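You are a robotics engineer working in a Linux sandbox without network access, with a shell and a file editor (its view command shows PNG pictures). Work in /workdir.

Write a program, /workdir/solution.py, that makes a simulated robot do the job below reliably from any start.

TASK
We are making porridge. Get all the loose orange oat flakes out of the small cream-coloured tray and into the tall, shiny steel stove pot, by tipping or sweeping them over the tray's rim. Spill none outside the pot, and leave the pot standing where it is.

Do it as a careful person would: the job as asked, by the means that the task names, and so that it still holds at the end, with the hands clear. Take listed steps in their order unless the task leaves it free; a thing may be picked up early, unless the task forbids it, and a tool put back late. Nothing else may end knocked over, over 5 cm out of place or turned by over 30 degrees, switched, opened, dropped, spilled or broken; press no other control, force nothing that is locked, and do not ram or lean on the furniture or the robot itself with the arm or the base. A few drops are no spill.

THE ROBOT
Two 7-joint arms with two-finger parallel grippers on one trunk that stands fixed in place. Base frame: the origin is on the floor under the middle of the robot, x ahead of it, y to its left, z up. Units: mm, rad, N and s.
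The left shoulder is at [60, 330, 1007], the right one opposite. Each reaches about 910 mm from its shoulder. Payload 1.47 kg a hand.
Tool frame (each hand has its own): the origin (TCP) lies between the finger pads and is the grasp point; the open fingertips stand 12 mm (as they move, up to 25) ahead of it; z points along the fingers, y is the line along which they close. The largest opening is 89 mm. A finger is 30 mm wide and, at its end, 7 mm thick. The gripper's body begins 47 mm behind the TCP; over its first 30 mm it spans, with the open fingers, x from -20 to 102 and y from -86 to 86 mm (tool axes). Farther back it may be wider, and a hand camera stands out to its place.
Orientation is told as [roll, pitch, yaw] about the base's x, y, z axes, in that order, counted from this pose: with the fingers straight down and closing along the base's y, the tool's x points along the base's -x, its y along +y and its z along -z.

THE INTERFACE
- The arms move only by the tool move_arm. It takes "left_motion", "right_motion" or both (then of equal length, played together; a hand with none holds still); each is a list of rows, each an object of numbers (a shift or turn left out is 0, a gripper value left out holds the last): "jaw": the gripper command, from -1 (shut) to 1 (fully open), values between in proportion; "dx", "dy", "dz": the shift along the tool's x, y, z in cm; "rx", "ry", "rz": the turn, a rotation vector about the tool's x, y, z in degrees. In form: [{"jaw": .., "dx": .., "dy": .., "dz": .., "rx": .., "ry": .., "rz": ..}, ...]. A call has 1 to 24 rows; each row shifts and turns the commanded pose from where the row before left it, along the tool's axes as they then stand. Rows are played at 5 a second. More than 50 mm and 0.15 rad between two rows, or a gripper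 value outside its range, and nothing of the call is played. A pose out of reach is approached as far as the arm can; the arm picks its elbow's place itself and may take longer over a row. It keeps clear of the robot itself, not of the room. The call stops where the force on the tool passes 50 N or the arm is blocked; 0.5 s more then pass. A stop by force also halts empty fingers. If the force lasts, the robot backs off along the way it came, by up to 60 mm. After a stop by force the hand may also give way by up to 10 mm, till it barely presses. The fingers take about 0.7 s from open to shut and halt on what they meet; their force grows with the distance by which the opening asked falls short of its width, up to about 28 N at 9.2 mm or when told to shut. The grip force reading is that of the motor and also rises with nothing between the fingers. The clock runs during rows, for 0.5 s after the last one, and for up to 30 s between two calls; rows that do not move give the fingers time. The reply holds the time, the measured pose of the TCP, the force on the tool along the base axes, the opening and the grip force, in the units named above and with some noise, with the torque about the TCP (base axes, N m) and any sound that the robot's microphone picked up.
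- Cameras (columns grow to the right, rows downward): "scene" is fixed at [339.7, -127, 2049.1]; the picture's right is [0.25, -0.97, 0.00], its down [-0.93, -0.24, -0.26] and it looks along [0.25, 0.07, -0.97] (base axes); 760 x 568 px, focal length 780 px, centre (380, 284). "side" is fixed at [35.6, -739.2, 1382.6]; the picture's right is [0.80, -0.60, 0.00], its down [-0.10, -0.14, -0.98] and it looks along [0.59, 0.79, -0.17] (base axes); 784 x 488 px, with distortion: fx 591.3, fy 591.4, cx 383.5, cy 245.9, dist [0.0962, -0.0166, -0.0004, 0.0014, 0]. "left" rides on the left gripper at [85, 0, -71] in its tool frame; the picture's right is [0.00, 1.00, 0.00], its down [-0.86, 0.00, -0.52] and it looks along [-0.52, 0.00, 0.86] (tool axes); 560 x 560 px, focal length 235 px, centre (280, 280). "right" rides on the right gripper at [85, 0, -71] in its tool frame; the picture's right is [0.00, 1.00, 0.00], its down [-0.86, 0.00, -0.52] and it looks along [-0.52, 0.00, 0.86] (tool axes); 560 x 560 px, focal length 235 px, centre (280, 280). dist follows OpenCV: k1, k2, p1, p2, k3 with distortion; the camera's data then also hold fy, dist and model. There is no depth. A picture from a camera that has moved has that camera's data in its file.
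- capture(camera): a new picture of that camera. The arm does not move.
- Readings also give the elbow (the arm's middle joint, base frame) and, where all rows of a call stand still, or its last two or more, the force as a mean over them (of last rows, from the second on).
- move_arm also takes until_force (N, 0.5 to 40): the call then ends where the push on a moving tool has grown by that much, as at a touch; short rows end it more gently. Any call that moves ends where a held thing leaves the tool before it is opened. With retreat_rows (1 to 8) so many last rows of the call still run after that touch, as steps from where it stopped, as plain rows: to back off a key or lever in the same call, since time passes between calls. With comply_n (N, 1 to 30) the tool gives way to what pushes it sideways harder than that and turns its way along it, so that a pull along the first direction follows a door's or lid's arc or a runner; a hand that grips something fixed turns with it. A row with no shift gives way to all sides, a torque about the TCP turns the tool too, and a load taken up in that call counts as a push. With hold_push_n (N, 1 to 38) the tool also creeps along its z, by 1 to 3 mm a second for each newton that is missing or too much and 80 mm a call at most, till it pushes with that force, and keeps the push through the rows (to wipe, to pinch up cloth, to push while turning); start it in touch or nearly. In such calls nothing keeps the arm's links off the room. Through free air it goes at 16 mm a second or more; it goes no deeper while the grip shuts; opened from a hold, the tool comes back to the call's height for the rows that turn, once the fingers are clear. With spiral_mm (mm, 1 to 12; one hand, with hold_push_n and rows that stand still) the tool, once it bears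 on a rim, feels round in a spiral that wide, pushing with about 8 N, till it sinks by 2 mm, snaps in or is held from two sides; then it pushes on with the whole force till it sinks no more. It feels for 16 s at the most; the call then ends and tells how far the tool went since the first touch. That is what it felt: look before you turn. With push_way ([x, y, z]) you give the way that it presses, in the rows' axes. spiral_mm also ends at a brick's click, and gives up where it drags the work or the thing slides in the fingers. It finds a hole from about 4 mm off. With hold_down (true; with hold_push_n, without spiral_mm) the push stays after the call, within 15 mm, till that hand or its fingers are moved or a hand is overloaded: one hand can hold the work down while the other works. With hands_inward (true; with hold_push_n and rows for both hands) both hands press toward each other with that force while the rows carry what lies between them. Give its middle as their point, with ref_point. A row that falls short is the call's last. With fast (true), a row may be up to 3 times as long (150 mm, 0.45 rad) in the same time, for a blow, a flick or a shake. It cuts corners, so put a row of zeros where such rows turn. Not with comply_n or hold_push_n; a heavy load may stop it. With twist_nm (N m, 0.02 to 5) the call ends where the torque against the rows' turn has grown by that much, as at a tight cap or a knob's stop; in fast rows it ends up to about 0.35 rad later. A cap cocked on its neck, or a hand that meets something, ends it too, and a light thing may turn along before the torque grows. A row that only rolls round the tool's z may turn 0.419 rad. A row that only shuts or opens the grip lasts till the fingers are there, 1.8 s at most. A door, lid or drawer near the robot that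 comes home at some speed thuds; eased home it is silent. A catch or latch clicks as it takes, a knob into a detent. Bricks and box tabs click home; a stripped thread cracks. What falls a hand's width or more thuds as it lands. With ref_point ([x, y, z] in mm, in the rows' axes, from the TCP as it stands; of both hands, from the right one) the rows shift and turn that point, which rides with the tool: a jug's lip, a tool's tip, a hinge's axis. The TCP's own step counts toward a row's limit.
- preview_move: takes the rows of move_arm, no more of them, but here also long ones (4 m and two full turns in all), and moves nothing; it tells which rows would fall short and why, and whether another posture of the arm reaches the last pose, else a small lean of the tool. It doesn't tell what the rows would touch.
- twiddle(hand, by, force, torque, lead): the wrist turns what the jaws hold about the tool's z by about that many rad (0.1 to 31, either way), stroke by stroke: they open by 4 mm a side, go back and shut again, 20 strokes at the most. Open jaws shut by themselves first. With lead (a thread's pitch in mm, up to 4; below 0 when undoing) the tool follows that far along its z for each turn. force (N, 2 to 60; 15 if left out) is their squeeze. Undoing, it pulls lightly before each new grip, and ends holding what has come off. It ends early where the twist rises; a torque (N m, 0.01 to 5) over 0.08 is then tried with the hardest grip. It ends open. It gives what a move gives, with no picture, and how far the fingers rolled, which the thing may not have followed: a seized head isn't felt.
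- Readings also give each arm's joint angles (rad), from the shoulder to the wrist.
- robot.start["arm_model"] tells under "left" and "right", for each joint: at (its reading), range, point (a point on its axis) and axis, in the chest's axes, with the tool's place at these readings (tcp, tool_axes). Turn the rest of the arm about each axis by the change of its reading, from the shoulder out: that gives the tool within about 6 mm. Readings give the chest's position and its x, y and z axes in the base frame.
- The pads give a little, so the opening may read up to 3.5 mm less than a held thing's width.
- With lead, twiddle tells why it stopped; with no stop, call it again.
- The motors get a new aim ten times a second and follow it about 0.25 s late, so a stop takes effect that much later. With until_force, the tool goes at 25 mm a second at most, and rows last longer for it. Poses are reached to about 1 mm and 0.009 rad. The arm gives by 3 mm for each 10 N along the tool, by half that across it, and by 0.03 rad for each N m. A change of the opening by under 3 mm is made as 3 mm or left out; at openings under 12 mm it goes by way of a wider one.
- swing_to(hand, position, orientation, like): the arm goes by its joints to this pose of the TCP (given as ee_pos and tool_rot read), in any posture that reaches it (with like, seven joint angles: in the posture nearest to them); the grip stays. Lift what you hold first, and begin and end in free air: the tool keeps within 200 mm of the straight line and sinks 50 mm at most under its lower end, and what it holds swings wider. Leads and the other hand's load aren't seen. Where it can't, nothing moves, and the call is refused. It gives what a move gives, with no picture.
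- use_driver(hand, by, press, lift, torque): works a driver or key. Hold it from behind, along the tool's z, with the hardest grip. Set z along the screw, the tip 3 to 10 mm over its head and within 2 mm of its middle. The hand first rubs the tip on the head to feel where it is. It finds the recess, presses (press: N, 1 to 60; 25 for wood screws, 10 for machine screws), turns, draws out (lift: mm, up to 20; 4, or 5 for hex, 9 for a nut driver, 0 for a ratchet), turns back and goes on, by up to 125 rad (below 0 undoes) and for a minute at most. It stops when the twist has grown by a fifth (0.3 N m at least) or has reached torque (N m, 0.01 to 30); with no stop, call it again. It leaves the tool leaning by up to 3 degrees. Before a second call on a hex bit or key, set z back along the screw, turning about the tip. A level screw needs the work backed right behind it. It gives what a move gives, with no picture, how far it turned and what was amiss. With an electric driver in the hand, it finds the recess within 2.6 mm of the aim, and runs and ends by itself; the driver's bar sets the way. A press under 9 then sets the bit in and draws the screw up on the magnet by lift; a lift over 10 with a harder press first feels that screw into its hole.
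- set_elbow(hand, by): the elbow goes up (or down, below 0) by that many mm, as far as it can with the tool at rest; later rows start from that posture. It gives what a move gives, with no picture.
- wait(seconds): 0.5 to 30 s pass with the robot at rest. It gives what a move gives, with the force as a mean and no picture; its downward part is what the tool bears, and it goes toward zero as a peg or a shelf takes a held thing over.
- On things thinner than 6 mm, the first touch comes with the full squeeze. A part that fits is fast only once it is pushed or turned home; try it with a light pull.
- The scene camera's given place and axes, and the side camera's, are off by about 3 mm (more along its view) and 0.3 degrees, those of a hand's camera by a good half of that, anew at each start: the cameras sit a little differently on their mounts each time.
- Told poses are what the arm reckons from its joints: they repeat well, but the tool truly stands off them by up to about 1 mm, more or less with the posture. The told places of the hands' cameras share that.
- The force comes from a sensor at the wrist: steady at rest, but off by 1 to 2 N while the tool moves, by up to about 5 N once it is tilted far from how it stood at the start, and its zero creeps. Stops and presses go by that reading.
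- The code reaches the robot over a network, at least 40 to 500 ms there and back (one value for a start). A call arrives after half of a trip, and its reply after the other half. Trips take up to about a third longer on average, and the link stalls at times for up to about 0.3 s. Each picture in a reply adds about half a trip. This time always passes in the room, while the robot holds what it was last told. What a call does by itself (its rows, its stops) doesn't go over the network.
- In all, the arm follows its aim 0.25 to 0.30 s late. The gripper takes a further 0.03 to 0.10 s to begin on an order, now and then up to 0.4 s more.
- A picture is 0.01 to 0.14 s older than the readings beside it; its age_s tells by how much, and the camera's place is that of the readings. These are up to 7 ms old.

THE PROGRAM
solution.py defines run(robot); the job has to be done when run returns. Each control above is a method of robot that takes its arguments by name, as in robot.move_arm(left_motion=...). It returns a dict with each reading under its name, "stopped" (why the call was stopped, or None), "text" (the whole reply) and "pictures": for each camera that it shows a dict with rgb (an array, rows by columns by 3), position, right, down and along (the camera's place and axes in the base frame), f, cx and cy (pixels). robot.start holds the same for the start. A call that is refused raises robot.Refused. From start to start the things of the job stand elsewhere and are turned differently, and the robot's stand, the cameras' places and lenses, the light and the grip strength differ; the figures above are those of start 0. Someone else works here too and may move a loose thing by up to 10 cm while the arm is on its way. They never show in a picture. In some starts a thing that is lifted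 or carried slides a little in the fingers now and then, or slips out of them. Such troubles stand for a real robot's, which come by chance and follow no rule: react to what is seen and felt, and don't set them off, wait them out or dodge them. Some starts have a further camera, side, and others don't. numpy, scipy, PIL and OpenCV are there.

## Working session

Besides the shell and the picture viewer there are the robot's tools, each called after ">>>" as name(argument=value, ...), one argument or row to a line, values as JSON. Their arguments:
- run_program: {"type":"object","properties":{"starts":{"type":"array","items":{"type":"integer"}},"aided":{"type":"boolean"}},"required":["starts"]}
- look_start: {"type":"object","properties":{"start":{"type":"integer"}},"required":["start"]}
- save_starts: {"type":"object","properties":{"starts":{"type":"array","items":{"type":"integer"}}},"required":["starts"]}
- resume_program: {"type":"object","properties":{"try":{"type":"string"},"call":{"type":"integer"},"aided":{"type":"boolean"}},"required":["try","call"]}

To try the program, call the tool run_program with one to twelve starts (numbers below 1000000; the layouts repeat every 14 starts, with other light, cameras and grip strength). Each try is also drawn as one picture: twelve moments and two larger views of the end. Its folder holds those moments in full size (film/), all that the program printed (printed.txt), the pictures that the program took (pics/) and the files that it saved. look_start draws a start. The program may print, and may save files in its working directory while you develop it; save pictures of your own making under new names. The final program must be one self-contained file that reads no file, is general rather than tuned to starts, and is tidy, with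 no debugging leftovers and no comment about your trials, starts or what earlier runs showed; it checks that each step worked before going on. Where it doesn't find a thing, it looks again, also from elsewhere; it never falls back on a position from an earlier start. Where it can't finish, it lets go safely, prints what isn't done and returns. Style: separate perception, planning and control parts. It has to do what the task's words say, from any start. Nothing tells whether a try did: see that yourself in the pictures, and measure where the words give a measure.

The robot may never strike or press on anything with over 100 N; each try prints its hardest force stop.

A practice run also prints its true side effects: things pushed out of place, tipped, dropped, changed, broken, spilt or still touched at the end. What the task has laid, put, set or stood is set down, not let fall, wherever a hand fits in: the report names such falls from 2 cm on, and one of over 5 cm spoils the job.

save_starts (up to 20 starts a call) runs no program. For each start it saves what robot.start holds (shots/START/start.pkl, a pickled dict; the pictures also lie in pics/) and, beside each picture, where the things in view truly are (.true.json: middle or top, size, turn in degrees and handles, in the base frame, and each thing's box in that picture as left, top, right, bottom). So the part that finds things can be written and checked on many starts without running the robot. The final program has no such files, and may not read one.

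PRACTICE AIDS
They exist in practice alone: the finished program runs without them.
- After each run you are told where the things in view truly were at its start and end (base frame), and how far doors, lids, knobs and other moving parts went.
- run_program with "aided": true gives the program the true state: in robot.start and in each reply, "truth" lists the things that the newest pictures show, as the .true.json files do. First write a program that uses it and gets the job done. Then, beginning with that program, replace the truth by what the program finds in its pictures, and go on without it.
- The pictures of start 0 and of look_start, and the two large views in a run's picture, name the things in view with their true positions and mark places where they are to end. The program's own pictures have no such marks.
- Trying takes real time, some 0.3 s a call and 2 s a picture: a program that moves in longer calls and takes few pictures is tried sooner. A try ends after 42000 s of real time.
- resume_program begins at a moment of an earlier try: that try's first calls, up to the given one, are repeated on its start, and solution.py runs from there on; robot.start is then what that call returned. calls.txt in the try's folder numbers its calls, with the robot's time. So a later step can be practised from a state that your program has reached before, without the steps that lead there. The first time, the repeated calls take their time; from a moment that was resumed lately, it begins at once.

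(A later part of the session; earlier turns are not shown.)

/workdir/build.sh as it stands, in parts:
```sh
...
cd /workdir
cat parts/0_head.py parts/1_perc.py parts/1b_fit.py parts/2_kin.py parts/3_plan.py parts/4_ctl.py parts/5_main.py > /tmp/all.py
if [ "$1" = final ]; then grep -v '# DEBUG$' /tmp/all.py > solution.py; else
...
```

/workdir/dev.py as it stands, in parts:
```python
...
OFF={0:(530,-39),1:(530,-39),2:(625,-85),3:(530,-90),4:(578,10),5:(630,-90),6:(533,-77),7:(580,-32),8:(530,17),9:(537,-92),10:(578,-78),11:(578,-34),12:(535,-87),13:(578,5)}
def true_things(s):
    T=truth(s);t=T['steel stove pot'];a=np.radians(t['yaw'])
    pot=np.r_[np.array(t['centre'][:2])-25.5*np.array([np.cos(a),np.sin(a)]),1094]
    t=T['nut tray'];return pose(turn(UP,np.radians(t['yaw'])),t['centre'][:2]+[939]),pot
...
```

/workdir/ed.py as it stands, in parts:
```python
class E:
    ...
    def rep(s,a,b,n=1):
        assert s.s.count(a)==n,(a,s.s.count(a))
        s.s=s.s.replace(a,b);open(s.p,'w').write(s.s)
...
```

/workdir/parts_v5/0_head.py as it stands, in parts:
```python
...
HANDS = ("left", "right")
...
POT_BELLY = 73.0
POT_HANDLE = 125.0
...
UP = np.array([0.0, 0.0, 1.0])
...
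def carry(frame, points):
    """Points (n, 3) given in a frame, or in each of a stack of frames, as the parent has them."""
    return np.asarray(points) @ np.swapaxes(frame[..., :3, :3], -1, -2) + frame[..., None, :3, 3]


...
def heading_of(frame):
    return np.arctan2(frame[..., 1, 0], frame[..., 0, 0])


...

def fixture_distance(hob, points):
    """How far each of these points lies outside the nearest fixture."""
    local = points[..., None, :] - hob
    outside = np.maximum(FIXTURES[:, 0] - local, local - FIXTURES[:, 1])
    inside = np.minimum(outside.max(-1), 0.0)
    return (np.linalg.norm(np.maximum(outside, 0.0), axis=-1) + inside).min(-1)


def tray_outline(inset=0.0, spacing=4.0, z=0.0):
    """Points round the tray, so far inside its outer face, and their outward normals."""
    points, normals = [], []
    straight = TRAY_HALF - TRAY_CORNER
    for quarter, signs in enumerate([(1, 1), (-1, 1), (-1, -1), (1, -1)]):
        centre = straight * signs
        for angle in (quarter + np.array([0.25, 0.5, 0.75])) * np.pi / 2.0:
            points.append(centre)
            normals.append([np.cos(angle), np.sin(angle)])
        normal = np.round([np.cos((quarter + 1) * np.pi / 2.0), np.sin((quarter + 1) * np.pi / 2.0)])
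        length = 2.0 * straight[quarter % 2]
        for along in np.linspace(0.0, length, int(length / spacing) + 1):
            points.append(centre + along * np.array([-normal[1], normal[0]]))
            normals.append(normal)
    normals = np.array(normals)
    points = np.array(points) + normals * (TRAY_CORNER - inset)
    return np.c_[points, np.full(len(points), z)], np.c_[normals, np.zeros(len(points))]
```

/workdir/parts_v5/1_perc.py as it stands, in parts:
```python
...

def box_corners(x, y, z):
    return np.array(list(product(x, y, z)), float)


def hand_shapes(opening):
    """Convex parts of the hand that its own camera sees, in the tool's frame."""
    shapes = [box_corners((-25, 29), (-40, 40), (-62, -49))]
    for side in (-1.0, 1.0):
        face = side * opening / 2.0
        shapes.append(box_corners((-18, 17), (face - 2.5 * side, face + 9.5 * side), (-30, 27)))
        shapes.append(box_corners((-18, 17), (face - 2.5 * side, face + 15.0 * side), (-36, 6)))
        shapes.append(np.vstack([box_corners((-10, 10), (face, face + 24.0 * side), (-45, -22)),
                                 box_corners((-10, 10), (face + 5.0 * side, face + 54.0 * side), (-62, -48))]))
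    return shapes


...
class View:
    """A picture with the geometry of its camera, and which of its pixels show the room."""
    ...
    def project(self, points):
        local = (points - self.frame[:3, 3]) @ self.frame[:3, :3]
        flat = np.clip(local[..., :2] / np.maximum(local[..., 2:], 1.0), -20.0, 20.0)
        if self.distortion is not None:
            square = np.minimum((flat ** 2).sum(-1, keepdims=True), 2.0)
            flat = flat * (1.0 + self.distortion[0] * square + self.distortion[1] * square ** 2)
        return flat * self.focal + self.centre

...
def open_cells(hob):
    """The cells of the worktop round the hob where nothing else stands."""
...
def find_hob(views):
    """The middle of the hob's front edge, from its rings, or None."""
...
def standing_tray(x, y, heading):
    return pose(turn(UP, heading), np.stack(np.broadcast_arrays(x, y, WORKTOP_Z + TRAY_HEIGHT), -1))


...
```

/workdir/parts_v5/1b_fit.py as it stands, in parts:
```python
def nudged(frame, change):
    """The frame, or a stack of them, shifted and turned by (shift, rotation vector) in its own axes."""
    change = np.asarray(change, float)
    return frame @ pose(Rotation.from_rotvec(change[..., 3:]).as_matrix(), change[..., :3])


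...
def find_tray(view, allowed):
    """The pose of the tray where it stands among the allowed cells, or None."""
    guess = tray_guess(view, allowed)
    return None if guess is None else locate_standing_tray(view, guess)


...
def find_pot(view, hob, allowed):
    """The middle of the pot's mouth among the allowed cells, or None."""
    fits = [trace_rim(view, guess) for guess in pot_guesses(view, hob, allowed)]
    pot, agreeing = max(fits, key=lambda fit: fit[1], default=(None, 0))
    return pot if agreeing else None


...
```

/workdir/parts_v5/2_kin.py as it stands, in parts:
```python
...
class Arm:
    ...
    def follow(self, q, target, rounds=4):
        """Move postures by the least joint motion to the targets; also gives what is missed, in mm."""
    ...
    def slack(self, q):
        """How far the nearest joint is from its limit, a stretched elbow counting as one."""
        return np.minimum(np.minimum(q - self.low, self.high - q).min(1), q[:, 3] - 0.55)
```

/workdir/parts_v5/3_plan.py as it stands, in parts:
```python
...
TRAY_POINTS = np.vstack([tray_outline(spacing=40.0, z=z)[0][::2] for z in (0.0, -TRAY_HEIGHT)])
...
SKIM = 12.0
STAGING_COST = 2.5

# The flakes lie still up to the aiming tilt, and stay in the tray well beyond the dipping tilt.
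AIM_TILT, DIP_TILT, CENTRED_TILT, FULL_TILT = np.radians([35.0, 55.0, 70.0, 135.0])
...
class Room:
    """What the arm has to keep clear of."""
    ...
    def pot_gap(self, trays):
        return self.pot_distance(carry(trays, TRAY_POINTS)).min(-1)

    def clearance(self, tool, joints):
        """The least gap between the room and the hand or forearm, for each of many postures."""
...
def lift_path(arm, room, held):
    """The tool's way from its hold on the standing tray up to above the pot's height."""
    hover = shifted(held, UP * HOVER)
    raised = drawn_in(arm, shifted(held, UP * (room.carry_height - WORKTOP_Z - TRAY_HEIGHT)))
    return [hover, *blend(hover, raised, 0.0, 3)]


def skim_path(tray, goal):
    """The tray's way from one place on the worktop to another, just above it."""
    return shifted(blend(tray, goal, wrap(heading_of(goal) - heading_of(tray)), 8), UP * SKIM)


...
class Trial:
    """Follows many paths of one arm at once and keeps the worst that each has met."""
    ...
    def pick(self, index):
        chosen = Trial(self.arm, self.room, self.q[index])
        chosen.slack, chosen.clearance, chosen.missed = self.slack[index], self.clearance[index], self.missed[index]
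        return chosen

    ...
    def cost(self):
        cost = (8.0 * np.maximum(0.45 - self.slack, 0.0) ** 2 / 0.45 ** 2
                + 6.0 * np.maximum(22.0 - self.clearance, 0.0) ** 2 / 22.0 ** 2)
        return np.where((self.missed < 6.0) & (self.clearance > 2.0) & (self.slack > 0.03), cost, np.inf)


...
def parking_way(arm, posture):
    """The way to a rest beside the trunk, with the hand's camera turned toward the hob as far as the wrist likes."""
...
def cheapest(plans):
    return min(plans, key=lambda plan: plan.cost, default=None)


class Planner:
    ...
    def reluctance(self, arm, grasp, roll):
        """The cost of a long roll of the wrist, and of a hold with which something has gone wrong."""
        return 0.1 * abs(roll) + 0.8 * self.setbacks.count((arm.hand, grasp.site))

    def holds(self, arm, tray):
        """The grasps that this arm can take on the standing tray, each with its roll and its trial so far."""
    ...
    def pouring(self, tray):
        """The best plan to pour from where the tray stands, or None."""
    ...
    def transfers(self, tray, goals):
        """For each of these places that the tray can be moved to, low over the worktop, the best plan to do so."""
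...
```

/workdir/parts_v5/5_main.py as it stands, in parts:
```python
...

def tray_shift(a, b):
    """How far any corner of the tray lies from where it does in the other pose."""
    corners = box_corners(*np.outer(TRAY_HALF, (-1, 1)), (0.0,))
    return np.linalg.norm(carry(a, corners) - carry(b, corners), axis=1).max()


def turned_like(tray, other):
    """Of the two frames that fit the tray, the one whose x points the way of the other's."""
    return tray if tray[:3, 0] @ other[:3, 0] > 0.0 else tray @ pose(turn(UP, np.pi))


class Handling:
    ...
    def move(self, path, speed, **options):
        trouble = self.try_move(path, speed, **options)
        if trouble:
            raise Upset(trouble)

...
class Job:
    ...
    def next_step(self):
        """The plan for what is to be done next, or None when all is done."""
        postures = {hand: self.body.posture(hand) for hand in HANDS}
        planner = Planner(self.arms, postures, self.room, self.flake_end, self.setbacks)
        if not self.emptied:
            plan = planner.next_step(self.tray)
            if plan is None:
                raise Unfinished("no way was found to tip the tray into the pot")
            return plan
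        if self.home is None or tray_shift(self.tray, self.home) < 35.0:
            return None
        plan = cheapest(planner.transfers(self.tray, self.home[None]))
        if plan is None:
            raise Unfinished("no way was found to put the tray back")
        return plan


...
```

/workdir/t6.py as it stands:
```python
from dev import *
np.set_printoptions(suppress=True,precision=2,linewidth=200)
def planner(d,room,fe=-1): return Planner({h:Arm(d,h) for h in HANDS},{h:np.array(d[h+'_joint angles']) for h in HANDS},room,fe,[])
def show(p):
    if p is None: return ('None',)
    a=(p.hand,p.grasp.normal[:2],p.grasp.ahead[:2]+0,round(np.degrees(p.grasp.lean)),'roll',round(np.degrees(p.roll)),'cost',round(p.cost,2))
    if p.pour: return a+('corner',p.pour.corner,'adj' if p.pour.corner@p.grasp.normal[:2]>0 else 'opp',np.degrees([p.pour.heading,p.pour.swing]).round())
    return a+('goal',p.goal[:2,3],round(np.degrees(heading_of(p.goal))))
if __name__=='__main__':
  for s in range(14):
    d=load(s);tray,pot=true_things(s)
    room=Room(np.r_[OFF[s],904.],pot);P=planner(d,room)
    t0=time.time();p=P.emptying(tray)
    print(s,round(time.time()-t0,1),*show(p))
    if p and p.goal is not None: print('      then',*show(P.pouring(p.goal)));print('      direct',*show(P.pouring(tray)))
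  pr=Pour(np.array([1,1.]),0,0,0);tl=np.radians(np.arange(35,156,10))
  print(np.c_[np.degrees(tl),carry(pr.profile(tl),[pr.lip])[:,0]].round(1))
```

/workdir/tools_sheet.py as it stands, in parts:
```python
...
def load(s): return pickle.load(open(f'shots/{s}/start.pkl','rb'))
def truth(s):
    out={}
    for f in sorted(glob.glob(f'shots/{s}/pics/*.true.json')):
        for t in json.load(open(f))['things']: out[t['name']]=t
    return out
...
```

View /workdir/runs/027_start389/film.png

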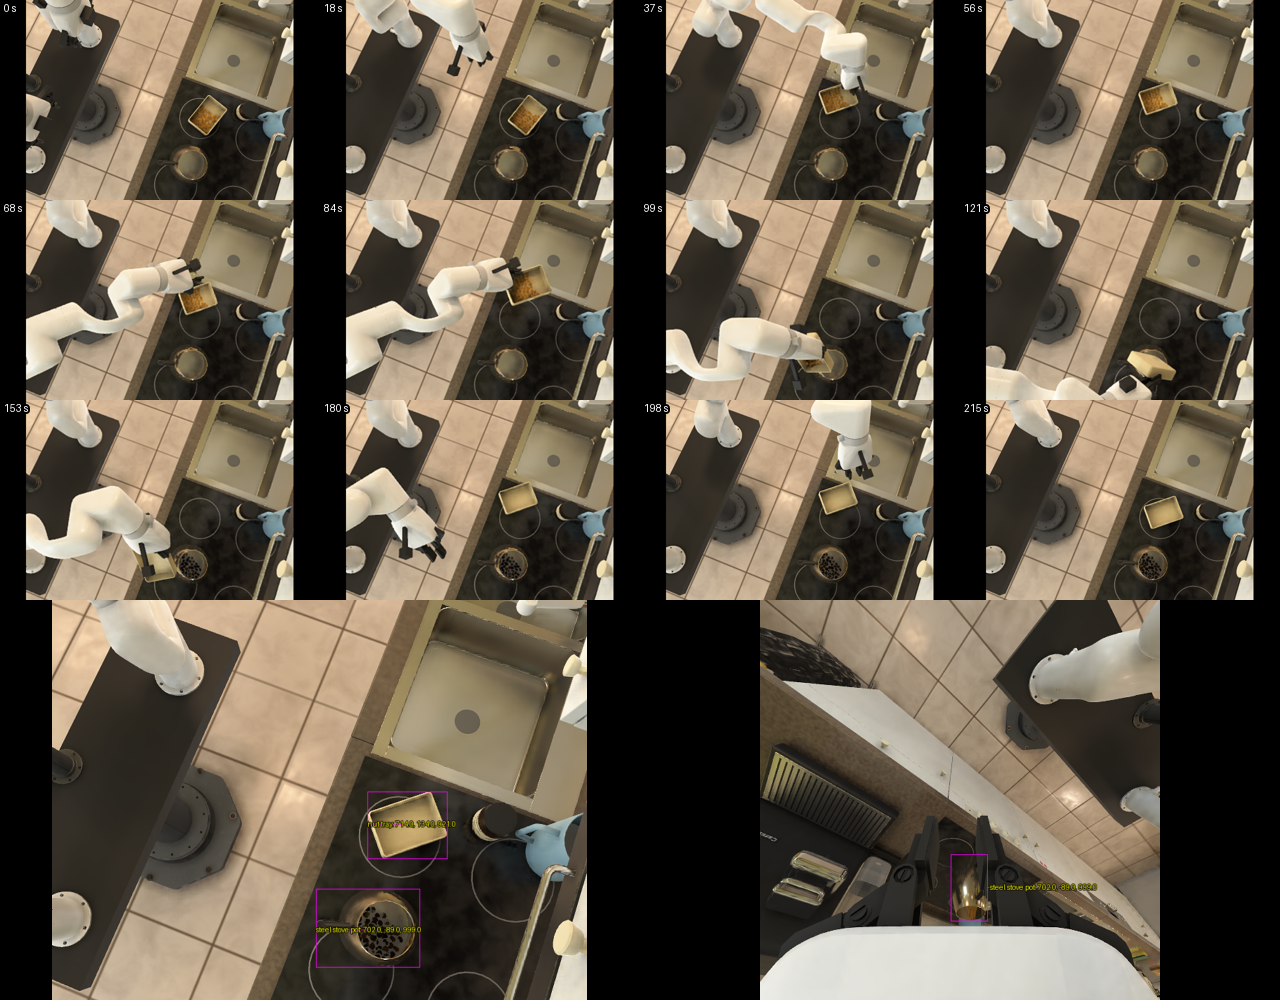

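```bash
cd /workdir; cat > t36.py <<'EOF'
from held import *
from t6 import planner,show
d=load(11);run='runs/027_start389/pics/'
def sc(f):
    p=json.load(open(run+'000_scene.json'));p['rgb']=np.array(Image.open(run+f).convert('RGB'));return View(p)
hob=find_hob([sc('001_scene.png')]);print(hob)
for f in ('001','032','095','101','109'):
    v=sc(f+'_scene.png');t=find_tray(v,open_cells(hob));pot=find_pot(v,hob,open_cells(hob))
    print(f,None if t is None else (t[:2,3].round(1),np.degrees(heading_of(t)).round(1)),pot)
    if f=='001': home=t
    if f=='095': before=t
tray=t
room=Room(hob,pot);P=planner(d,room,0.0)
for h in HANDS:
    arm=P.arms[h];q=P.postures[h]
    P.postures[h]=Trial(arm,None,q[None]).follow(parking_way(arm,q)).q[0]
print('before',show(cheapest(P.transfers(before,home[None]))))
print('after',show(cheapest(P.transfers(tray,home[None]))))
print('pot gaps',room.pot_gap(tray),room.pot_gap(home),room.pot_gap(skim_path(tray,home)))
for arm in P.arms.values():
    for grasp,roll,trial in P.holds(arm,tray):
        goals=home[None];trays=skim_path(tray,goals);held=goals@grasp.tool
        b=trial.pick(np.zeros(1,int)).follow(trays@grasp.tool,grasp.tool);b.follow([held,*lift_path(arm,room,held)])
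        print(arm.hand,grasp.normal[:2],grasp.ahead[:2],round(np.degrees(grasp.lean)),round(np.degrees(roll)),trial.cost.round(2),b.missed.round(1),b.clearance.round(1),b.slack.round(2))
EOF
python3 t36.py; cat parts/2_kin.py
```

```text
[582. -38. 904.]
001 (array([733.6, 128. ]), np.float64(71.5)) [ 724.21  -84.72 1094.  ]
032 (array([672.4, 180. ]), np.float64(39.9)) [ 724.21  -84.71 1094.  ]
095 (array([672.5, 181.4]), np.float64(40.3)) [ 724.2   -84.81 1094.  ]
101 (array([672.4, 181.3]), np.float64(40.2)) [ 724.19  -84.82 1094.  ]
109 (array([713.9, 132.5]), np.float64(40.0)) [ 724.18  -84.83 1094.  ]
before ('left', array([1., 0.]), array([ 0., -1.]), 25, 'roll', 80, 'cost', np.float64(0.3), 'goal', array([733.61, 127.97]), 72)
after ('left', array([1., 0.]), array([ 0., -1.]), 25, 'roll', 80, 'cost', np.float64(0.3), 'goal', array([733.61, 127.97]), 72)
pot gaps 15.121817882929008 10.594940254717187 [11.72  9.12  7.38  6.53  6.58  7.31  8.53 10.59]
left [1. 0.] [-0. -1.] 25 80 [0.] [0.] [24.4] [0.64]
left [1. 0.] [-0. -1.] 40 80 [0.] [0.] [24.4] [0.65]
left [1. 0.] [-0. -1.] 48 80 [0.] [0.] [23.6] [0.65]
left [1. 0.] [-0. -1.] 55 80 [0.] [0.2] [22.4] [0.71]
left [-1.  0.] [ 0. -1.] 40 80 [0.] [0.] [-10.9] [0.74]
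left [-1.  0.] [ 0. -1.] 48 80 [0.] [0.1] [-7.2] [0.74]
left [-1.  0.] [ 0. -1.] 55 80 [0.] [0.9] [-4.3] [0.09]
left [0. 1.] [ 1. -0.] 25 170 [0.] [0.] [-13.5] [0.38]
left [0. 1.] [ 1. -0.] 40 170 [0.] [0.] [-40.] [0.34]
left [0. 1.] [ 1. -0.] 48 170 [0.] [0.] [-48.2] [0.31]
left [0. 1.] [ 1. -0.] 55 170 [0.] [0.] [-59.1] [0.29]
right [0. 1.] [ 1. -0.] 25 -90 [0.] [0.] [-13.5] [0.27]
right [0. 1.] [ 1. -0.] 40 -90 [0.] [0.] [-40.] [0.67]
right [0. 1.] [ 1. -0.] 48 -90 [0.] [0.] [-48.2] [0.64]
right [0. 1.] [ 1. -0.] 55 -90 [0.] [0.] [-59.1] [0.64]
# ======================================================================================
# Planning
# ======================================================================================

class Arm:
    """The kinematics of one arm, for many postures at a time."""

    def __init__(self, start, hand):
        self.hand = hand
        model = start["arm_model"][hand]
        chest = pose(np.array(start["chest axes"]).T, start["chest position"])
        axes = np.array(model["axis"]) @ chest[:3, :3].T
        tool_axes = Rotation.from_matrix(np.array(model["tool_axes"]).T).as_matrix()
        self.axes = axes / np.linalg.norm(axes, axis=1, keepdims=True)
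        self.points = carry(chest, model["point"])
        self.tool = chest @ pose(tool_axes, model["tcp"])
        self.zero = np.array(model["at"])
        self.low, self.high = np.array(model["range"]).T
        self.shoulder = self.points[1]

    def forward(self, q):
        """The tool's poses, and a point on each joint's axis and that axis, for postures (n, 7)."""
        rotation, shift = np.tile(np.eye(3), (len(q), 1, 1)), np.zeros((len(q), 3))
        points, axes = [], []
        for i in range(7):
            points.append(rotation @ self.points[i] + shift)
            axes.append(rotation @ self.axes[i])
            rotation = rotation @ turn(self.axes[i], q[:, i] - self.zero[i])
            shift = points[-1] - rotation @ self.points[i]
        return pose(rotation, shift) @ self.tool, np.stack(points, 1), np.stack(axes, 1)

    def follow(self, q, target, rounds=4):
        """Move postures by the least joint motion to the targets; also gives what is missed, in mm."""
        lever = 250.0
        for remaining in range(rounds, -1, -1):
            tool, points, axes = self.forward(q)
            twist = rotvec(target[..., :3, :3] @ np.swapaxes(tool[:, :3, :3], 1, 2))
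            error = np.c_[(target[..., :3, 3] - tool[:, :3, 3]) / lever, twist]
            if not remaining:
                return q, np.linalg.norm(error, axis=1) * lever, points
            rows = np.concatenate([np.cross(axes, tool[:, None, :3, 3] - points) / lever, axes], 2)
            normal = np.swapaxes(rows, 1, 2) @ rows + 0.003 * np.eye(6)
            step = (rows @ np.linalg.solve(normal, error[..., None]))[..., 0]
            step /= np.maximum(1.0, np.abs(step).max(1, keepdims=True) / 0.5)
            q = np.clip(q + step, self.low, self.high)

    def slack(self, q):
        """How far the nearest joint is from its limit, a stretched elbow counting as one."""
        return np.minimum(np.minimum(q - self.low, self.high - q).min(1), q[:, 3] - 0.55)
```

```bash
cd /workdir; python3 - <<'EOF'
from dev import *
import cv2
ims=[]
for s in (0,1,7,9,5,11):
    d=load(s);T=truth(s)
    if s==0: print(T['steel stove pot'])
    if 'side' not in d['pictures']: continue
    tray,pot=true_things(s);v=View(d['pictures']['side'])
    c=v.project(pot-UP*95).astype(int);im=d['pictures']['side']['rgb'][...,::-1]
    im=cv2.copyMakeBorder(im,200,200,200,200,0)[c[1]+110:c[1]+290,c[0]+110:c[0]+290]
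    ims.append(cv2.resize((255*(im/255)**.6).astype(np.uint8),(450,450),interpolation=cv2.INTER_CUBIC))
cv2.imwrite('v.png',np.hstack(ims[:4]));print(len(ims))
EOF
cat t13.py; sed -n '/    def transfers/,/^# ===/p' parts/3_plan.py
```

```text
{'name': 'steel stove pot', 'centre': [678.0, -226.0, 999.0], 'size': [197.0, 146.0, 190.0], 'yaw': 0.0, 'tilt': 0, 'foot_top_z': [904.0, 1094.0], 'box': [460, 339, 576, 494]}
6
from t6 import *
rng=np.random.default_rng(int(sys.argv[1]))
for n in range(56):
    s=n%14
    d=load(s);tray,pot=true_things(s)
    while True:
        a=rng.uniform(0,7);v=rng.uniform(50,100)*np.array([np.cos(a),np.sin(a),0])
        what='tray' if n<28 else 'pot'
        t2,p2=(standing_tray(*(tray[:2,3]+v[:2]),heading_of(tray)+rng.uniform(-.4,.4)),pot) if what=='tray' else (tray,pot+v)
        room=Room(np.r_[OFF[s],904.],p2)
        pts=carry(t2,TRAY_POINTS)
        if np.linalg.norm(pts[:,:2]-p2[:2],axis=1).min()>90 and room.fixture_distance(pts).min()>10 and t2[0,3]>OFF[s][0]+25 and t2[1,3]<OFF[s][1]+270 and p2[0]>OFF[s][0]+40: break
    P=planner(d,room)
    t0=time.time();p=P.next_step(t2)
    print(s,what,t2[:2,3].round(),round(np.degrees(heading_of(t2))),p2[:2].round(),round(time.time()-t0,1),*show(p),flush=True)
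    def transfers(self, tray, goals):
        """For each of these places that the tray can be moved to, low over the worktop, the best plan to do so."""
        spins = wrap(heading_of(goals) - heading_of(tray))
        trays = skim_path(tray, goals)
        at_ends = np.minimum(self.room.pot_gap(goals), self.room.pot_gap(tray))
        passes = self.room.pot_gap(trays).min(0) > np.minimum(at_ends - 5.0, 10.0)
        plans = [[] for _ in goals]
        for arm in self.arms.values():
            for grasp, roll, trial in self.holds(arm, tray):
                held = goals @ grasp.tool
                branches = trial.pick(np.zeros(len(goals), int)).follow(trays @ grasp.tool, grasp.tool)
                branches.follow([held, *lift_path(arm, self.room, held)])
                costs = branches.cost + 0.3 * np.abs(spins) + self.reluctance(arm, grasp, roll)
                for k in np.flatnonzero(np.isfinite(costs) & passes):
                    plans[k].append(Plan(arm.hand, grasp, roll, costs[k], goal=goals[k]))
        return [cheapest(options) for options in plans if options]

    def staging(self, tray):
        """The best plan to move the tray to where it is easy to pour from, with both steps' cost, or None."""
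        goals = []
        for arm, x, y, flip in product(self.arms.values(), (90.0, 140.0), np.arange(-220.0, 221.0, 40.0), (0.0, np.pi)):
            place = self.room.hob[:2] + (x, y)
            away = place - arm.shoulder[:2]
            goal = standing_tray(*place, np.arctan2(away[1], away[0]) + flip)
            if self.room.pot_gap(goal) > 35.0 and np.linalg.norm(away) < 830.0 and self.reaches_pot(arm):
                goals.append(goal)
        moves = sorted(self.transfers(tray, np.array(goals)), key=lambda plan: plan.cost) if goals else []
        plans = []
        for move in moves[:6]:
            pouring = self.pouring(move.goal)
            if pouring is not None:
                plans.append(replace(move, cost=move.cost + pouring.cost))
        return cheapest(plans)

    def reaches_pot(self, arm):
        """Whether this arm is about as near to the pot as the nearer of the two."""
        distances = {hand: np.linalg.norm(self.room.pot - other.shoulder) for hand, other in self.arms.items()}
        return distances[arm.hand] < min(distances.values()) + 30.0

    def next_step(self, tray):
        """Pour at once where that is easy enough, else move the tray first; None if neither can be done."""
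        plans = [self.pouring(tray)]
        if plans[0] is None or plans[0].cost > STAGING_COST + 1.5:
            staging = self.staging(tray)
            plans.append(staging and replace(staging, cost=staging.cost + STAGING_COST))
        return cheapest(plan for plan in plans if plan is not None)
```

View /workdir/v.png

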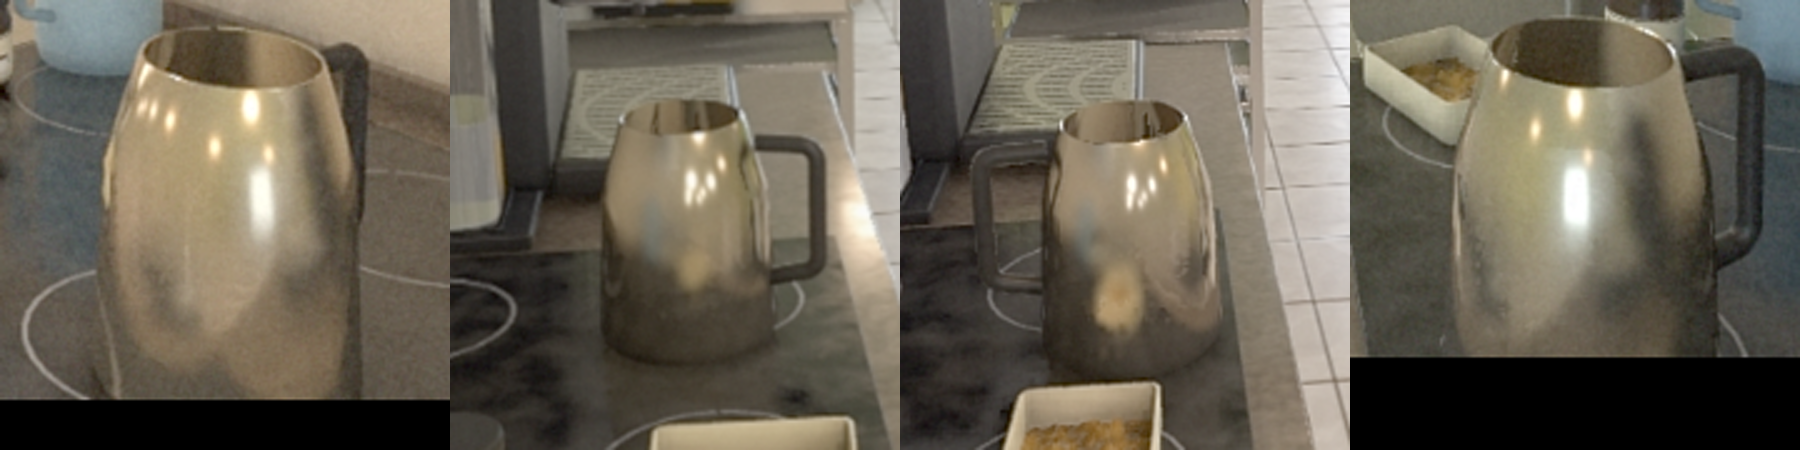

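```bash
cd /workdir; python3 - <<'EOF'
from ed import E
e=E('parts/5_main.py')
s=e.s;a=s.index('def tray_shift');b=s.index('def turned_like');fn=s[a:b]
e.rep(fn,'')
e.rep('''        if not self.emptied:
            plan = planner.next_step(self.tray)
''','''        if not self.emptied:
            plan = planner.next_step(self.tray, planner.pouring)
''')
e.rep('''        if self.home is None or tray_shift(self.tray, self.home) < 35.0:
            return None
        plan = cheapest(planner.transfers(self.tray, self.home[None]))
''','''        if self.home is None or tray_shift(self.tray, self.home) < AT_HOME:
            return None
        plan = planner.next_step(self.tray, lambda tray: planner.returning(tray, self.home))
''')
e=E('parts/1_perc.py')
s=e.s;a=s.index('def box_corners');b=s.index('def hand_shapes');bc=s[a:b]
e.rep(bc,'')
e=E('parts/0_head.py')
e.rep('def fixture_distance',bc+'def fixture_distance')
e.rep('def tray_outline',fn+'def tray_outline')
e=E('parts/3_plan.py')
e.rep('STAGING_COST = 2.5\n','STAGING_COST = 2.5\nAT_HOME = 35.0    # how far a corner of the tray may end from where it was\n')
e.rep('''        at_ends = np.minimum(self.room.pot_gap(goals), self.room.pot_gap(tray))
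        passes = self.room.pot_gap(trays).min(0) > np.minimum(at_ends - 5.0, 10.0)
''','''        at_ends = np.minimum(self.room.pot_gap(goals), self.room.pot_gap(tray))
        on_the_way = self.room.pot_gap(trays).min(0)
        passes = on_the_way > np.clip(at_ends - 6.0, POT_BELLY + 8.0 - POT_HANDLE, 0.0)
        efforts = 0.3 * np.abs(spins) + 0.1 * np.maximum(10.0 - on_the_way, 0.0)
''')
e.rep("costs = branches.cost + 0.3 * np.abs(spins) + self.reluctance(arm, grasp, roll)","costs = branches.cost + efforts + self.reluctance(arm, grasp, roll)")
e.rep('''    def staging(self, tray):
        """The best plan to move the tray to where it is easy to pour from, with both steps' cost, or None."""
''','''    def returning(self, tray, home):
        """The best plan to move the tray back to its home, or as near as makes no matter; or None."""
        shifts, turns = np.arange(-20.0, 21.0, 10.0), np.radians([-12.0, 0.0, 12.0])
        nearby = [nudged(home, (x, y, 0.0, 0.0, 0.0, angle)) for x, y, angle in product(shifts, shifts, turns)]
        moves = self.transfers(tray, np.array([goal for goal in nearby if tray_shift(goal, home) < AT_HOME - 6.0]))
        return cheapest(replace(move, cost=move.cost + 0.15 * tray_shift(move.goal, home)) for move in moves)

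    def staging(self, tray, step):
        """The best plan to move the tray to where a step is easy to take, with the cost of both; or None."""
''')
e.rep('''            pouring = self.pouring(move.goal)
            if pouring is not None:
                plans.append(replace(move, cost=move.cost + pouring.cost))
''','''            following = step(move.goal)
            if following is not None:
                plans.append(replace(move, cost=move.cost + following.cost))
''')
e.rep('''    def next_step(self, tray):
        """Pour at once where that is easy enough, else move the tray first; None if neither can be done."""
        plans = [self.pouring(tray)]
        if plans[0] is None or plans[0].cost > STAGING_COST + 1.5:
            staging = self.staging(tray)
''','''    def next_step(self, tray, step):
        """Take a step at once where that is easy enough, else move the tray first; None if neither can be done.

        step gives the best plan from any place of the tray, or None.
        """
        plans = [step(tray)]
        if plans[0] is None or plans[0].cost > STAGING_COST + 1.5:
            staging = self.staging(tray, step)
''')
EOF
sed -i 's/p=P.emptying(tray)/p=P.next_step(tray,P.pouring)/' t6.py
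cat > t37.py <<'EOF'
# whole jobs in the planner only, with the tray displaced before a random step
from t6 import *
rng=np.random.default_rng(int(sys.argv[1]));N=int(sys.argv[2])
lay=[int(a) for a in sys.argv[3:]] or list(range(14))
def displaced(tray,room):
    for _ in range(200):
        a=rng.uniform(0,7);v=rng.uniform(45,100)*np.array([np.cos(a),np.sin(a)])
        t2=standing_tray(*(tray[:2,3]+v),heading_of(tray)+rng.uniform(-.1,.1))
        pts=carry(t2,TRAY_POINTS)
        if np.linalg.norm(pts[:,:2]-room.pot[:2],axis=1).min()>90 and fixture_distance(room.hob,pts).min()>10 and pts[:,0].min()>room.hob[0]-35 and pts[:,1].max()<room.hob[1]+330: return t2
    return tray
for n in range(N):
    s=lay[n%len(lay)]
    d=load(s);tray,pot=true_things(s);room=Room(np.r_[OFF[s],904.],pot+np.r_[rng.normal(0,3,2),0])
    fe=rng.choice([-1.,1.]);P=planner(d,room,fe)
    for h in HANDS:
        arm=P.arms[h];q=P.postures[h];P.postures[h]=Trial(arm,None,q[None]).follow(parking_way(arm,q)).q[0]
    when=rng.integers(0,3) if len(sys.argv)>3 else 0
    home=None;emptied=False;log=[];t0=time.time();ok=False
    for k in range(8):
        if k==when:
            tray=displaced(tray,room);log.append(f'[moved {(tray[:2,3]-room.hob[:2]).round()} gap {room.pot_gap(tray):.0f}]')
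        if home is None: home=tray
        if emptied and tray_shift(tray,home)<AT_HOME: ok=True;break
        P.flake_end=0. if emptied else fe
        p=P.next_step(tray,(lambda t:P.returning(t,home)) if emptied else P.pouring)
        if p is None: log.append('NONE');break
        if p.pour: emptied=True;log.append(f'pour {p.cost:.1f}'+(' adj' if p.pour.corner@p.grasp.normal[:2]>0 else ''))
        else: tray=p.goal;log.append(f'move {p.cost:.1f}'+(f' off {tray_shift(tray,home):.0f}' if emptied else ''))
    print('ok  ' if ok else 'FAIL',s,round(time.time()-t0),*log,flush=True)
EOF
(timeout 560 python3 t37.py 1 40 4 8 11 6 11 > /tmp/b0.txt & timeout 560 python3 t37.py 2 56 > /tmp/b1.txt & wait); cat /tmp/b0.txt /tmp/b1.txt
```

```text
ok   4 13 [moved [123. 238.] gap 139] move 3.6 pour 0.4 move 0.6 off 0
ok   8 13 move 3.9 [moved [175. 117.] gap 6] pour 0.8 move 0.8 off 0
ok   11 9 [moved [103. 162.] gap 7] move 3.9 pour 0.5 move 1.4 off 0
ok   6 19 move 2.9 pour 0.2 [moved [142. 161.] gap 56] move 0.3 off 0
ok   11 7 move 3.4 [moved [ 58. 170.] gap 48] pour 0.6 move 0.5 off 0
ok   4 12 move 3.5 pour 0.4 [moved [130. 181.] gap 88] move 0.8 off 0
ok   8 13 move 3.7 pour 0.5 [moved [119. 134.] gap 44] move 0.5 off 0
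ok   11 8 move 3.4 pour 0.5 [moved [138. 244.] gap 87] move 0.4 off 0
ok   6 17 move 4.2 [moved [172. 175.] gap 77] pour 1.8 move 1.1 off 0
ok   11 6 [moved [182. 224.] gap 72] move 3.5 pour 0.6 move 1.8 off 0
ok   4 13 move 3.5 [moved [149. 222.] gap 126] pour 0.4 move 0.8 off 0
ok   8 24 move 3.8 [moved [119.  24.] gap -34] move 5.0 pour 0.4 move 0.9 off 0
ok   11 8 move 4.7 pour 1.9 [moved [ 99. 169.] gap 30] move 0.7 off 0
ok   6 21 move 4.2 [moved [134. 156.] gap 48] pour 1.8 move 0.3 off 0
ok   11 10 [moved [100. 148.] gap -7] move 4.1 pour 0.5 move 2.0 off 0
ok   4 15 [moved [111. 158.] gap 64] move 3.5 pour 0.4 move 0.8 off 0
ok   8 17 [moved [163. 131.] gap 15] move 3.9 pour 0.7 move 0.8 off 0
ok   11 10 [moved [118. 219.] gap 66] move 3.4 pour 0.5 move 0.3 off 0
ok   6 24 move 3.9 pour 0.6 [moved [175. 160.] gap 55] move 3.7 off 198 move 1.1 off 0
ok   11 2 [moved [ 83. 213.] gap 61] pour 0.7
ok   4 12 move 3.6 [moved [138. 164.] gap 69] pour 0.7 move 0.8 off 0
ok   8 15 move 3.7 pour 0.5 [moved [ 55. 180.] gap 116] move 0.4 off 0
ok   11 11 [moved [ 98. 124.] gap -29] move 6.2 pour 0.5 move 4.2 off 0
ok   6 20 move 2.9 pour 0.2 [moved [180. 185.] gap 86] move 2.8 off 0
ok   11 10 [moved [133. 209.] gap 52] move 4.2 pour 0.5 move 1.4 off 0
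ok   4 14 [moved [127. 210.] gap 119] move 3.6 pour 0.4 move 0.6 off 0
ok   8 16 [moved [191. 187.] gap 67] move 3.6 pour 0.5 move 0.5 off 0
ok   11 8 move 4.7 [moved [157. 209.] gap 54] pour 1.8 move 0.3 off 0
ok   6 2 [moved [122. 112.] gap 14] pour 3.9
ok   11 9 move 4.7 pour 1.9 [moved [ 88. 137.] gap 12] move 3.2 off 14
ok   4 14 move 3.6 pour 0.4 [moved [ 71. 125.] gap 64] move 0.6 off 0
ok   8 16 [moved [ 87. 219.] gap 131] move 3.9 pour 0.8 move 0.8 off 0
ok   11 9 move 3.5 [moved [151. 245.] gap 89] pour 0.6 move 0.3 off 0
ok   6 20 move 4.2 [moved [166. 247.] gap 144] pour 1.8 move 0.7 off 0
ok   11 10 [moved [115. 190.] gap 37] move 3.3 pour 0.5 move 0.3 off 0
ok   4 13 [moved [ 90. 171.] gap 84] move 3.6 pour 0.4 move 0.6 off 0
ok   8 14 move 3.6 [moved [163. 228.] gap 112] pour 0.5 move 0.5 off 0
ok   11 7 move 3.4 [moved [ 65. 152.] gap 34] pour 0.5 move 2.4 off 10
ok   6 2 pour 3.8
ok   11 8 move 4.7 [moved [ 71. 157.] gap 26] pour 1.8 move 1.3 off 0
ok   0 2 [moved [151. 220.] gap 211] pour 1.9
ok   1 2 [moved [138. 257.] gap 168] pour 1.8
ok   2 1 [moved [ 80. 122.] gap 65] pour 0.7
ok   3 2 [moved [102. 176.] gap 56] pour 0.5
ok   4 12 [moved [144. 213.] gap 120] move 3.7 pour 0.4 move 0.6 off 0
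ok   5 2 [moved [ 69. 138.] gap 133] pour 1.4
ok   6 3 [moved [ 51. 183.] gap 76] pour 1.9
ok   7 1 [moved [130. 195.] gap 58] pour 2.2
ok   8 11 [moved [168. 194.] gap 79] pour 4.4 adj
ok   9 19 [moved [183. 216.] gap 187] move 3.4 pour 0.2 move 0.9 off 0
ok   10 1 [moved [168. 196.] gap 51] pour 0.5
ok   11 7 [moved [133. 204.] gap 49] move 3.5 pour 0.6 move 0.3 off 0
ok   12 2 [moved [149. 260.] gap 193] pour 1.7
ok   13 13 [moved [138. 125.] gap 30] move 3.1 pour 0.3 move 0.3 off 0
ok   0 3 [moved [122. 251.] gap 232] pour 0.1
ok   1 2 [moved [169. 160.] gap 70] pour 0.5
ok   2 1 [moved [117. 210.] gap 165] pour 2.0
ok   3 2 [moved [114. 186.] gap 57] pour 0.5
ok   4 12 [moved [ 50. 153.] gap 79] move 3.5 pour 0.4 move 0.8 off 0
ok   5 1 [moved [78. 21.] gap 17] pour 2.0
ok   6 3 [moved [ 75. 218.] gap 111] pour 1.9
ok   7 1 [moved [171. 172.] gap 47] pour 1.5
ok   8 11 [moved [164. 169.] gap 55] pour 4.4 adj
ok   9 21 [moved [185. 202.] gap 173] move 3.3 pour 0.2 move 0.8 off 0
ok   10 6 [moved [196. 133.] gap -7] move 5.3 pour 1.8 move 2.8 off 0
ok   11 9 [moved [151. 213.] gap 54] move 4.3 pour 0.6 move 1.5 off 0
ok   12 2 [moved [ 75. 180.] gap 143] pour 0.4
ok   13 2 [moved [75. 90.] gap 7] pour 0.8
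ok   0 2 [moved [172. 235.] gap 228] pour 1.9
ok   1 2 [moved [151. 232.] gap 149] pour 0.5
ok   2 1 [moved [100. 248.] gap 187] pour 2.0
ok   3 2 [moved [ 90. 174.] gap 55] pour 1.7
ok   4 14 [moved [127. 232.] gap 133] move 3.5 pour 0.4 move 0.8 off 0
ok   5 1 [moved [102.  37.] gap 29] pour 0.7
ok   6 3 [moved [ 87. 200.] gap 92] pour 1.9
ok   7 2 [moved [ 84. 184.] gap 51] pour 0.5
ok   8 18 [moved [149.  95.] gap -4] move 3.7 pour 0.6 move 1.9 off 0
ok   9 3 [moved [ 48. 163.] gap 139] pour 3.0
ok   10 1 [moved [157. 195.] gap 56] pour 1.7
ok   11 2 [moved [101. 212.] gap 53] pour 2.0
ok   12 3 [moved [ 55. 152.] gap 127] pour 0.4
ok   13 16 [moved [76. 73.] gap -8] move 3.3 pour 0.3 move 2.1 off 0
ok   0 2 [moved [194. 245.] gap 238] pour 0.8
ok   1 3 [moved [ 55. 228.] gap 138] pour 1.6
ok   2 1 [moved [68. 97.] gap 52] pour 1.8
ok   3 2 [moved [136. 175.] gap 44] pour 0.4
ok   4 13 [moved [120. 207.] gap 108] move 3.5 pour 0.4 move 0.8 off 0
ok   5 12 [moved [127.   1.] gap -14] move 4.3 pour 1.5 move 2.6 off 0
ok   6 19 [moved [223. 129.] gap 59] move 5.7 pour 1.8 move 1.4 off 0
ok   7 1 [moved [188. 193.] gap 63] pour 1.2
ok   8 16 [moved [172. 153.] gap 37] move 3.7 pour 0.6 move 0.5 off 0
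ok   9 3 [moved [ 45. 161.] gap 131] pour 2.4
ok   10 1 [moved [115. 128.] gap 1] pour 0.5
ok   11 9 [moved [164. 211.] gap 61] move 3.4 pour 0.5 move 0.3 off 0
ok   12 2 [moved [ 88. 143.] gap 103] pour 1.7
ok   13 2 [moved [42. 95.] gap 25] pour 0.7
```

```bash
cd /workdir; python3 - <<'EOF'
import glob,re,numpy as np
for f in sorted(glob.glob('runs/*/debug.txt')):
    n=None;L=open(f).read().splitlines()
    for i,l in enumerate(L):
        if l.startswith('plan ') and '[' in l and 'Pick' not in l:
            a=[np.array(x.replace(',',' ').split(),float) for x in re.findall(r'\[([^\]]*)\]',l)[:3]];n=a
        if l.startswith('pour ') and 'corner' in l and n is not None:
            c=np.array(re.findall(r'\[([^\]]*)\]',l)[0].replace(',',' ').split(),float)
            if c@n[0][:2]>0: print(f,i,n[0][:2],n[1][:2],n[2],l[:60])
EOF
grep -n "" runs/020_start367/debug.txt | sed -n '/pour /,$p' | grep -v "^[0-9]*:confirm" | tail -75 | cut -c1-210 | head -60
```

```text
runs/020_start367/debug.txt 141 [0. 1.] [ 1. -0.] [  55. -125.] pour 2.37 Pour(corner=array([1., 1.]), sway=0.0, heading=np.
runs/020_start367/debug.txt 192 [0. 1.] [ 1. -0.] [  55. -124.] pour 0.51 Pour(corner=array([1., 1.]), sway=0.0, heading=np.
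292:    548.8 r 3 [651.9, 54.0, 943.7] [1.372, 0.677, -0.815, 1.829, 0.693, 0.073, -0.086] [0.1, 1.0, -0.3] 3.0 25.7 
293:calibrate [-0.   0.1 -0. ] 0.95 [-1.2  0.1 -0.2] [ 0.3 -0.1  0. ]
294:    550.7 r 5 [651.8, 53.9, 956.7] [1.393, 0.66, -0.845, 1.829, 0.681, 0.089, -0.077] [0.0, 0.7, -1.8] 3.0 25.6 
295:grip (0, 0, 0) (0, 0, 0) 0.0 0.0 [-0. -0.  0.] [0. 0. 0.] depth 23.2
296:    554.3 r 13 [652.6, 53.8, 1169.9] [1.559, 0.541, -1.22, 1.497, 0.45, 0.616, 0.08] [-0.3, 1.0, -1.8] 3.3 25.3 
297:grip (0, 0, 0) (0, 0, 0) 0.0 0.0 [-0. -0.  0.] [0. 0. 0.] depth 23.2
298:pour 1.14 Pour(corner=array([1., 1.]), sway=np.float64(0.17453292519943295), heading=np.float64(2.303834612632515), swing=np.float64(0.0))
299:    559.9 r 22 [652.7, -212.9, 1240.2] [0.806, 0.339, -1.044, 1.152, 0.747, 1.475, -1.805] [0.1, 1.0, -1.4] 3.0 25.2 
300:grip (67, 12, 54) (67, 12, 46) 0.51 6.4 [-1.2 -0.   2.6] [ 0.  -2.2 -0. ] depth 20.3
301:pot [ 755.2 -131.7 1094. ] [(85, 86, 48.7, [755.2, -131.7])]
302:    561.8 r 4 [650.3, -210.9, 1244.2] [0.794, 0.326, -1.031, 1.155, 0.773, 1.482, -1.82] [0.0, 1.4, -1.0] 3.0 25.4 
303:    566.5 r 20 [693.9, -197.7, 1245.6] [0.986, 0.375, -1.124, 1.208, 0.59, 1.176, -1.887] [-0.2, 0.9, -1.6] 3.0 25.6 
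304:tilt 55.0
305:grip (0, 0, 0) (0, 0, 0) 0.0 0.0 [0. 0. 0.] [ 0. -0. -0.] depth 20.3
306:pot [ 754.9 -132.7 1094. ] [(52, 56, 49.2, [754.9, -132.7])]
307:    571.9 r 22 [775.8, -158.5, 1231.9] [0.805, 0.658, -1.035, 0.941, 0.623, 1.03, -1.89] [0.2, 1.0, -1.2] 3.0 25.4 
308:tilt 70.0
309:grip (0, 0, 0) (0, 0, 0) 0.0 0.0 [0. 0. 0.] [-0.  0. -0.] depth 20.3
310:pot [ 756. -132. 1094.] [(64, 74, 49.2, [756.0, -132.0])]
311:    576.5 r 18 [766.7, -137.4, 1218.0] [1.044, 0.663, -1.182, 1.148, 0.511, 0.845, -1.904] [-0.2, 0.8, -1.5] 3.0 25.4 
312:tilt 80.0
313:grip (0, 0, 0) (0, 0, 0) 0.0 0.0 [0. 0. 0.] [-0.  0. -0.] depth 20.3
314:pot [ 756.1 -132.  1094. ] [(60, 70, 49.2, [756.1, -132.0])]
315:    582.3 r 23 [762.2, -105.3, 1213.9] [1.131, 0.759, -1.258, 1.124, 0.354, 0.833, -1.878] [0.0, 0.6, -1.7] 3.0 25.5 
316:tilt 92.0
317:grip (58, 17, 49) (58, 17, 49) 0.44 6.5 [0.8 0.  3.5] [ 0.   4.1 -0. ] depth 19.0
318:    586.3 r 15 [749.5, -100.8, 1209.9] [1.312, 0.817, -1.415, 1.318, 0.312, 0.667, -1.808] [0.0, 0.9, -1.8] 3.0 25.0 
319:    590.0 r 15 [732.0, -96.4, 1197.3] [1.487, 0.894, -1.534, 1.564, 0.281, 0.422, -1.735] [-0.2, 0.8, -2.0] 3.0 25.6 
320:tilt 104.0
321:grip (0, 0, 0) (0, 0, 0) 0.0 0.0 [-0.  0. -0.] [0. 0. 0.] depth 19.0
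322:    593.6 r 13 [717.5, -91.7, 1190.1] [1.58, 0.99, -1.602, 1.719, 0.286, 0.239, -1.674] [0.0, 0.9, -2.2] 3.0 25.1 
323:    596.9 r 13 [707.5, -83.5, 1182.8] [1.616, 1.115, -1.648, 1.801, 0.283, 0.134, -1.625] [0.1, 0.9, -1.9] 3.3 25.1 
324:tilt 118.0
325:grip (0, 0, 0) (0, 0, 0) 0.0 0.0 [-0.  0. -0.] [ 0.  0. -0.] depth 19.0
326:    601.4 r 17 [690.6, -63.8, 1182.8] [1.627, 1.431, -1.758, 1.878, 0.288, 0.023, -1.515] [0.1, 0.9, -2.2] 3.3 25.5 
327:    605.5 r 17 [677.9, -50.7, 1170.7] [1.583, 1.775, -1.864, 1.932, 0.321, -0.037, -1.405] [0.0, 0.9, -2.2] 3.3 25.3 
328:tilt 150.0
329:grip (0, 0, 0) (0, 0, 0) 0.0 0.0 [-0.  0. -0.] [0. 0. 0.] depth 19.0
330:    611.7 r 18 [755.2, -109.9, 1226.5] [1.218, 0.757, -1.337, 1.21, 0.318, 0.759, -1.817] [-0.1, 0.4, -1.7] 3.0 25.2 
331:    620.7 r 18 [645.3, -217.3, 1257.7] [0.799, 0.328, -1.04, 1.101, 0.709, 1.508, -1.784] [0.2, 0.6, -1.7] 3.0 25.0 
332:grip (27, 7, 14) (42, 22, 21) 0.17 0.0 [-0.  0. -0.] [ 0.  0. -0.] depth 19.0
333:emptied True 0.18
334:    626.3 r 22 [649.5, 52.5, 1174.5] [1.529, 0.525, -1.196, 1.454, 0.415, 0.689, 0.098] [0.3, 0.8, -2.0] 3.3 26.0 
335:    629.3 r 12 [647.9, 53.1, 993.4] [1.48, 0.632, -0.979, 1.796, 0.627, 0.243, -0.033] [-0.1, 0.7, -1.7] 3.3 25.2 
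336:grip (61, 9, 53) (59, 9, 52) 0.58 7.0 [-0.8 -0.   2.1] [ 0.  -2.7 -0. ] depth 16.6
337:    632.2 r 9 [646.9, 52.1, 963.2] [1.429, 0.649, -0.88, 1.85, 0.674, 0.091, -0.07] [0.1, 0.8, -1.7] 3.3 25.4 
338:grip (0, 0, 0) (0, 0, 0) 0.0 0.0 [-0. -0.  0.] [0. 0. 0.] depth 16.6
339:    634.8 r 9 [647.6, 52.4, 949.7] [1.395, 0.658, -0.829, 1.855, 0.688, 0.051, -0.082] [0.0, 0.6, -0.4] 3.0 25.1 stopped in row 8 (right hand): the force on the tool changed by as much as was asked; the com
340:    636.2 r 3 [647.6, 52.4, 949.7] [1.395, 0.66, -0.829, 1.855, 0.688, 0.051, -0.082] [-0.2, 0.7, -0.3] 28.1 0.1 
341:    639.5 r 13 [649.0, 52.3, 1164.1] [1.599, 0.538, -1.248, 1.543, 0.452, 0.579, 0.077] [-0.6, 0.8, -0.3] 28.1 0.0 
342:    643.0 r 14 [496.7, -205.1, 1236.5] [2.049, 1.035, -2.22, 1.871, 0.382, 1.194, 1.122] [-0.2, 0.4, -0.6] 28.1 0.0 
343:    646.7 r 14 [339.1, -459.8, 1307.6] [1.564, 0.36, -2.44, 1.215, 0.284, 2.189, 1.702] [-0.1, 0.5, -0.2] 28.1 0.1 
344:survey 1 True [] [528. -82. 904.] [ 751.  -130.5 1094. ] [662.3 110.5] 16.0 0.0 0.24
345:plan left [ 0. -1.  0.] [ 1.  0. -0.] [  25. -123.] 0.26 [645.768661   151.72990292]
346:    650.6 l 3 [341.1, 459.9, 1307.6] [-0.611, -0.223, 0.127, 1.223, 0.033, 2.14, 1.965] [0.8, 0.1, 0.1] 28.1 0.0 
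347:    655.5 l 21 [625.2, 68.8, 1168.8] [0.084, 0.367, 0.654, 1.175, -0.583, 1.421, 0.972] [1.5, -1.6, -1.6] 28.1 0.0 
348:tray (array([664.2, 108.3]), np.float64(16.1)) 0.99 2.1
350:    659.3 l 12 [648.6, 53.4, 990.6] [0.033, 0.452, 0.62, 1.567, -0.702, 0.997, 1.176] [1.4, -1.1, -1.6] 28.1 0.1 
351:tray (array([665.2, 108.5]), np.float64(15.9)) 0.92 0.5
352:    662.7 l 12 [649.3, 54.4, 944.0] [0.051, 0.492, 0.579, 1.632, -0.759, 0.911, 1.237] [1.4, -1.4, -1.6] 28.1 0.0 
```

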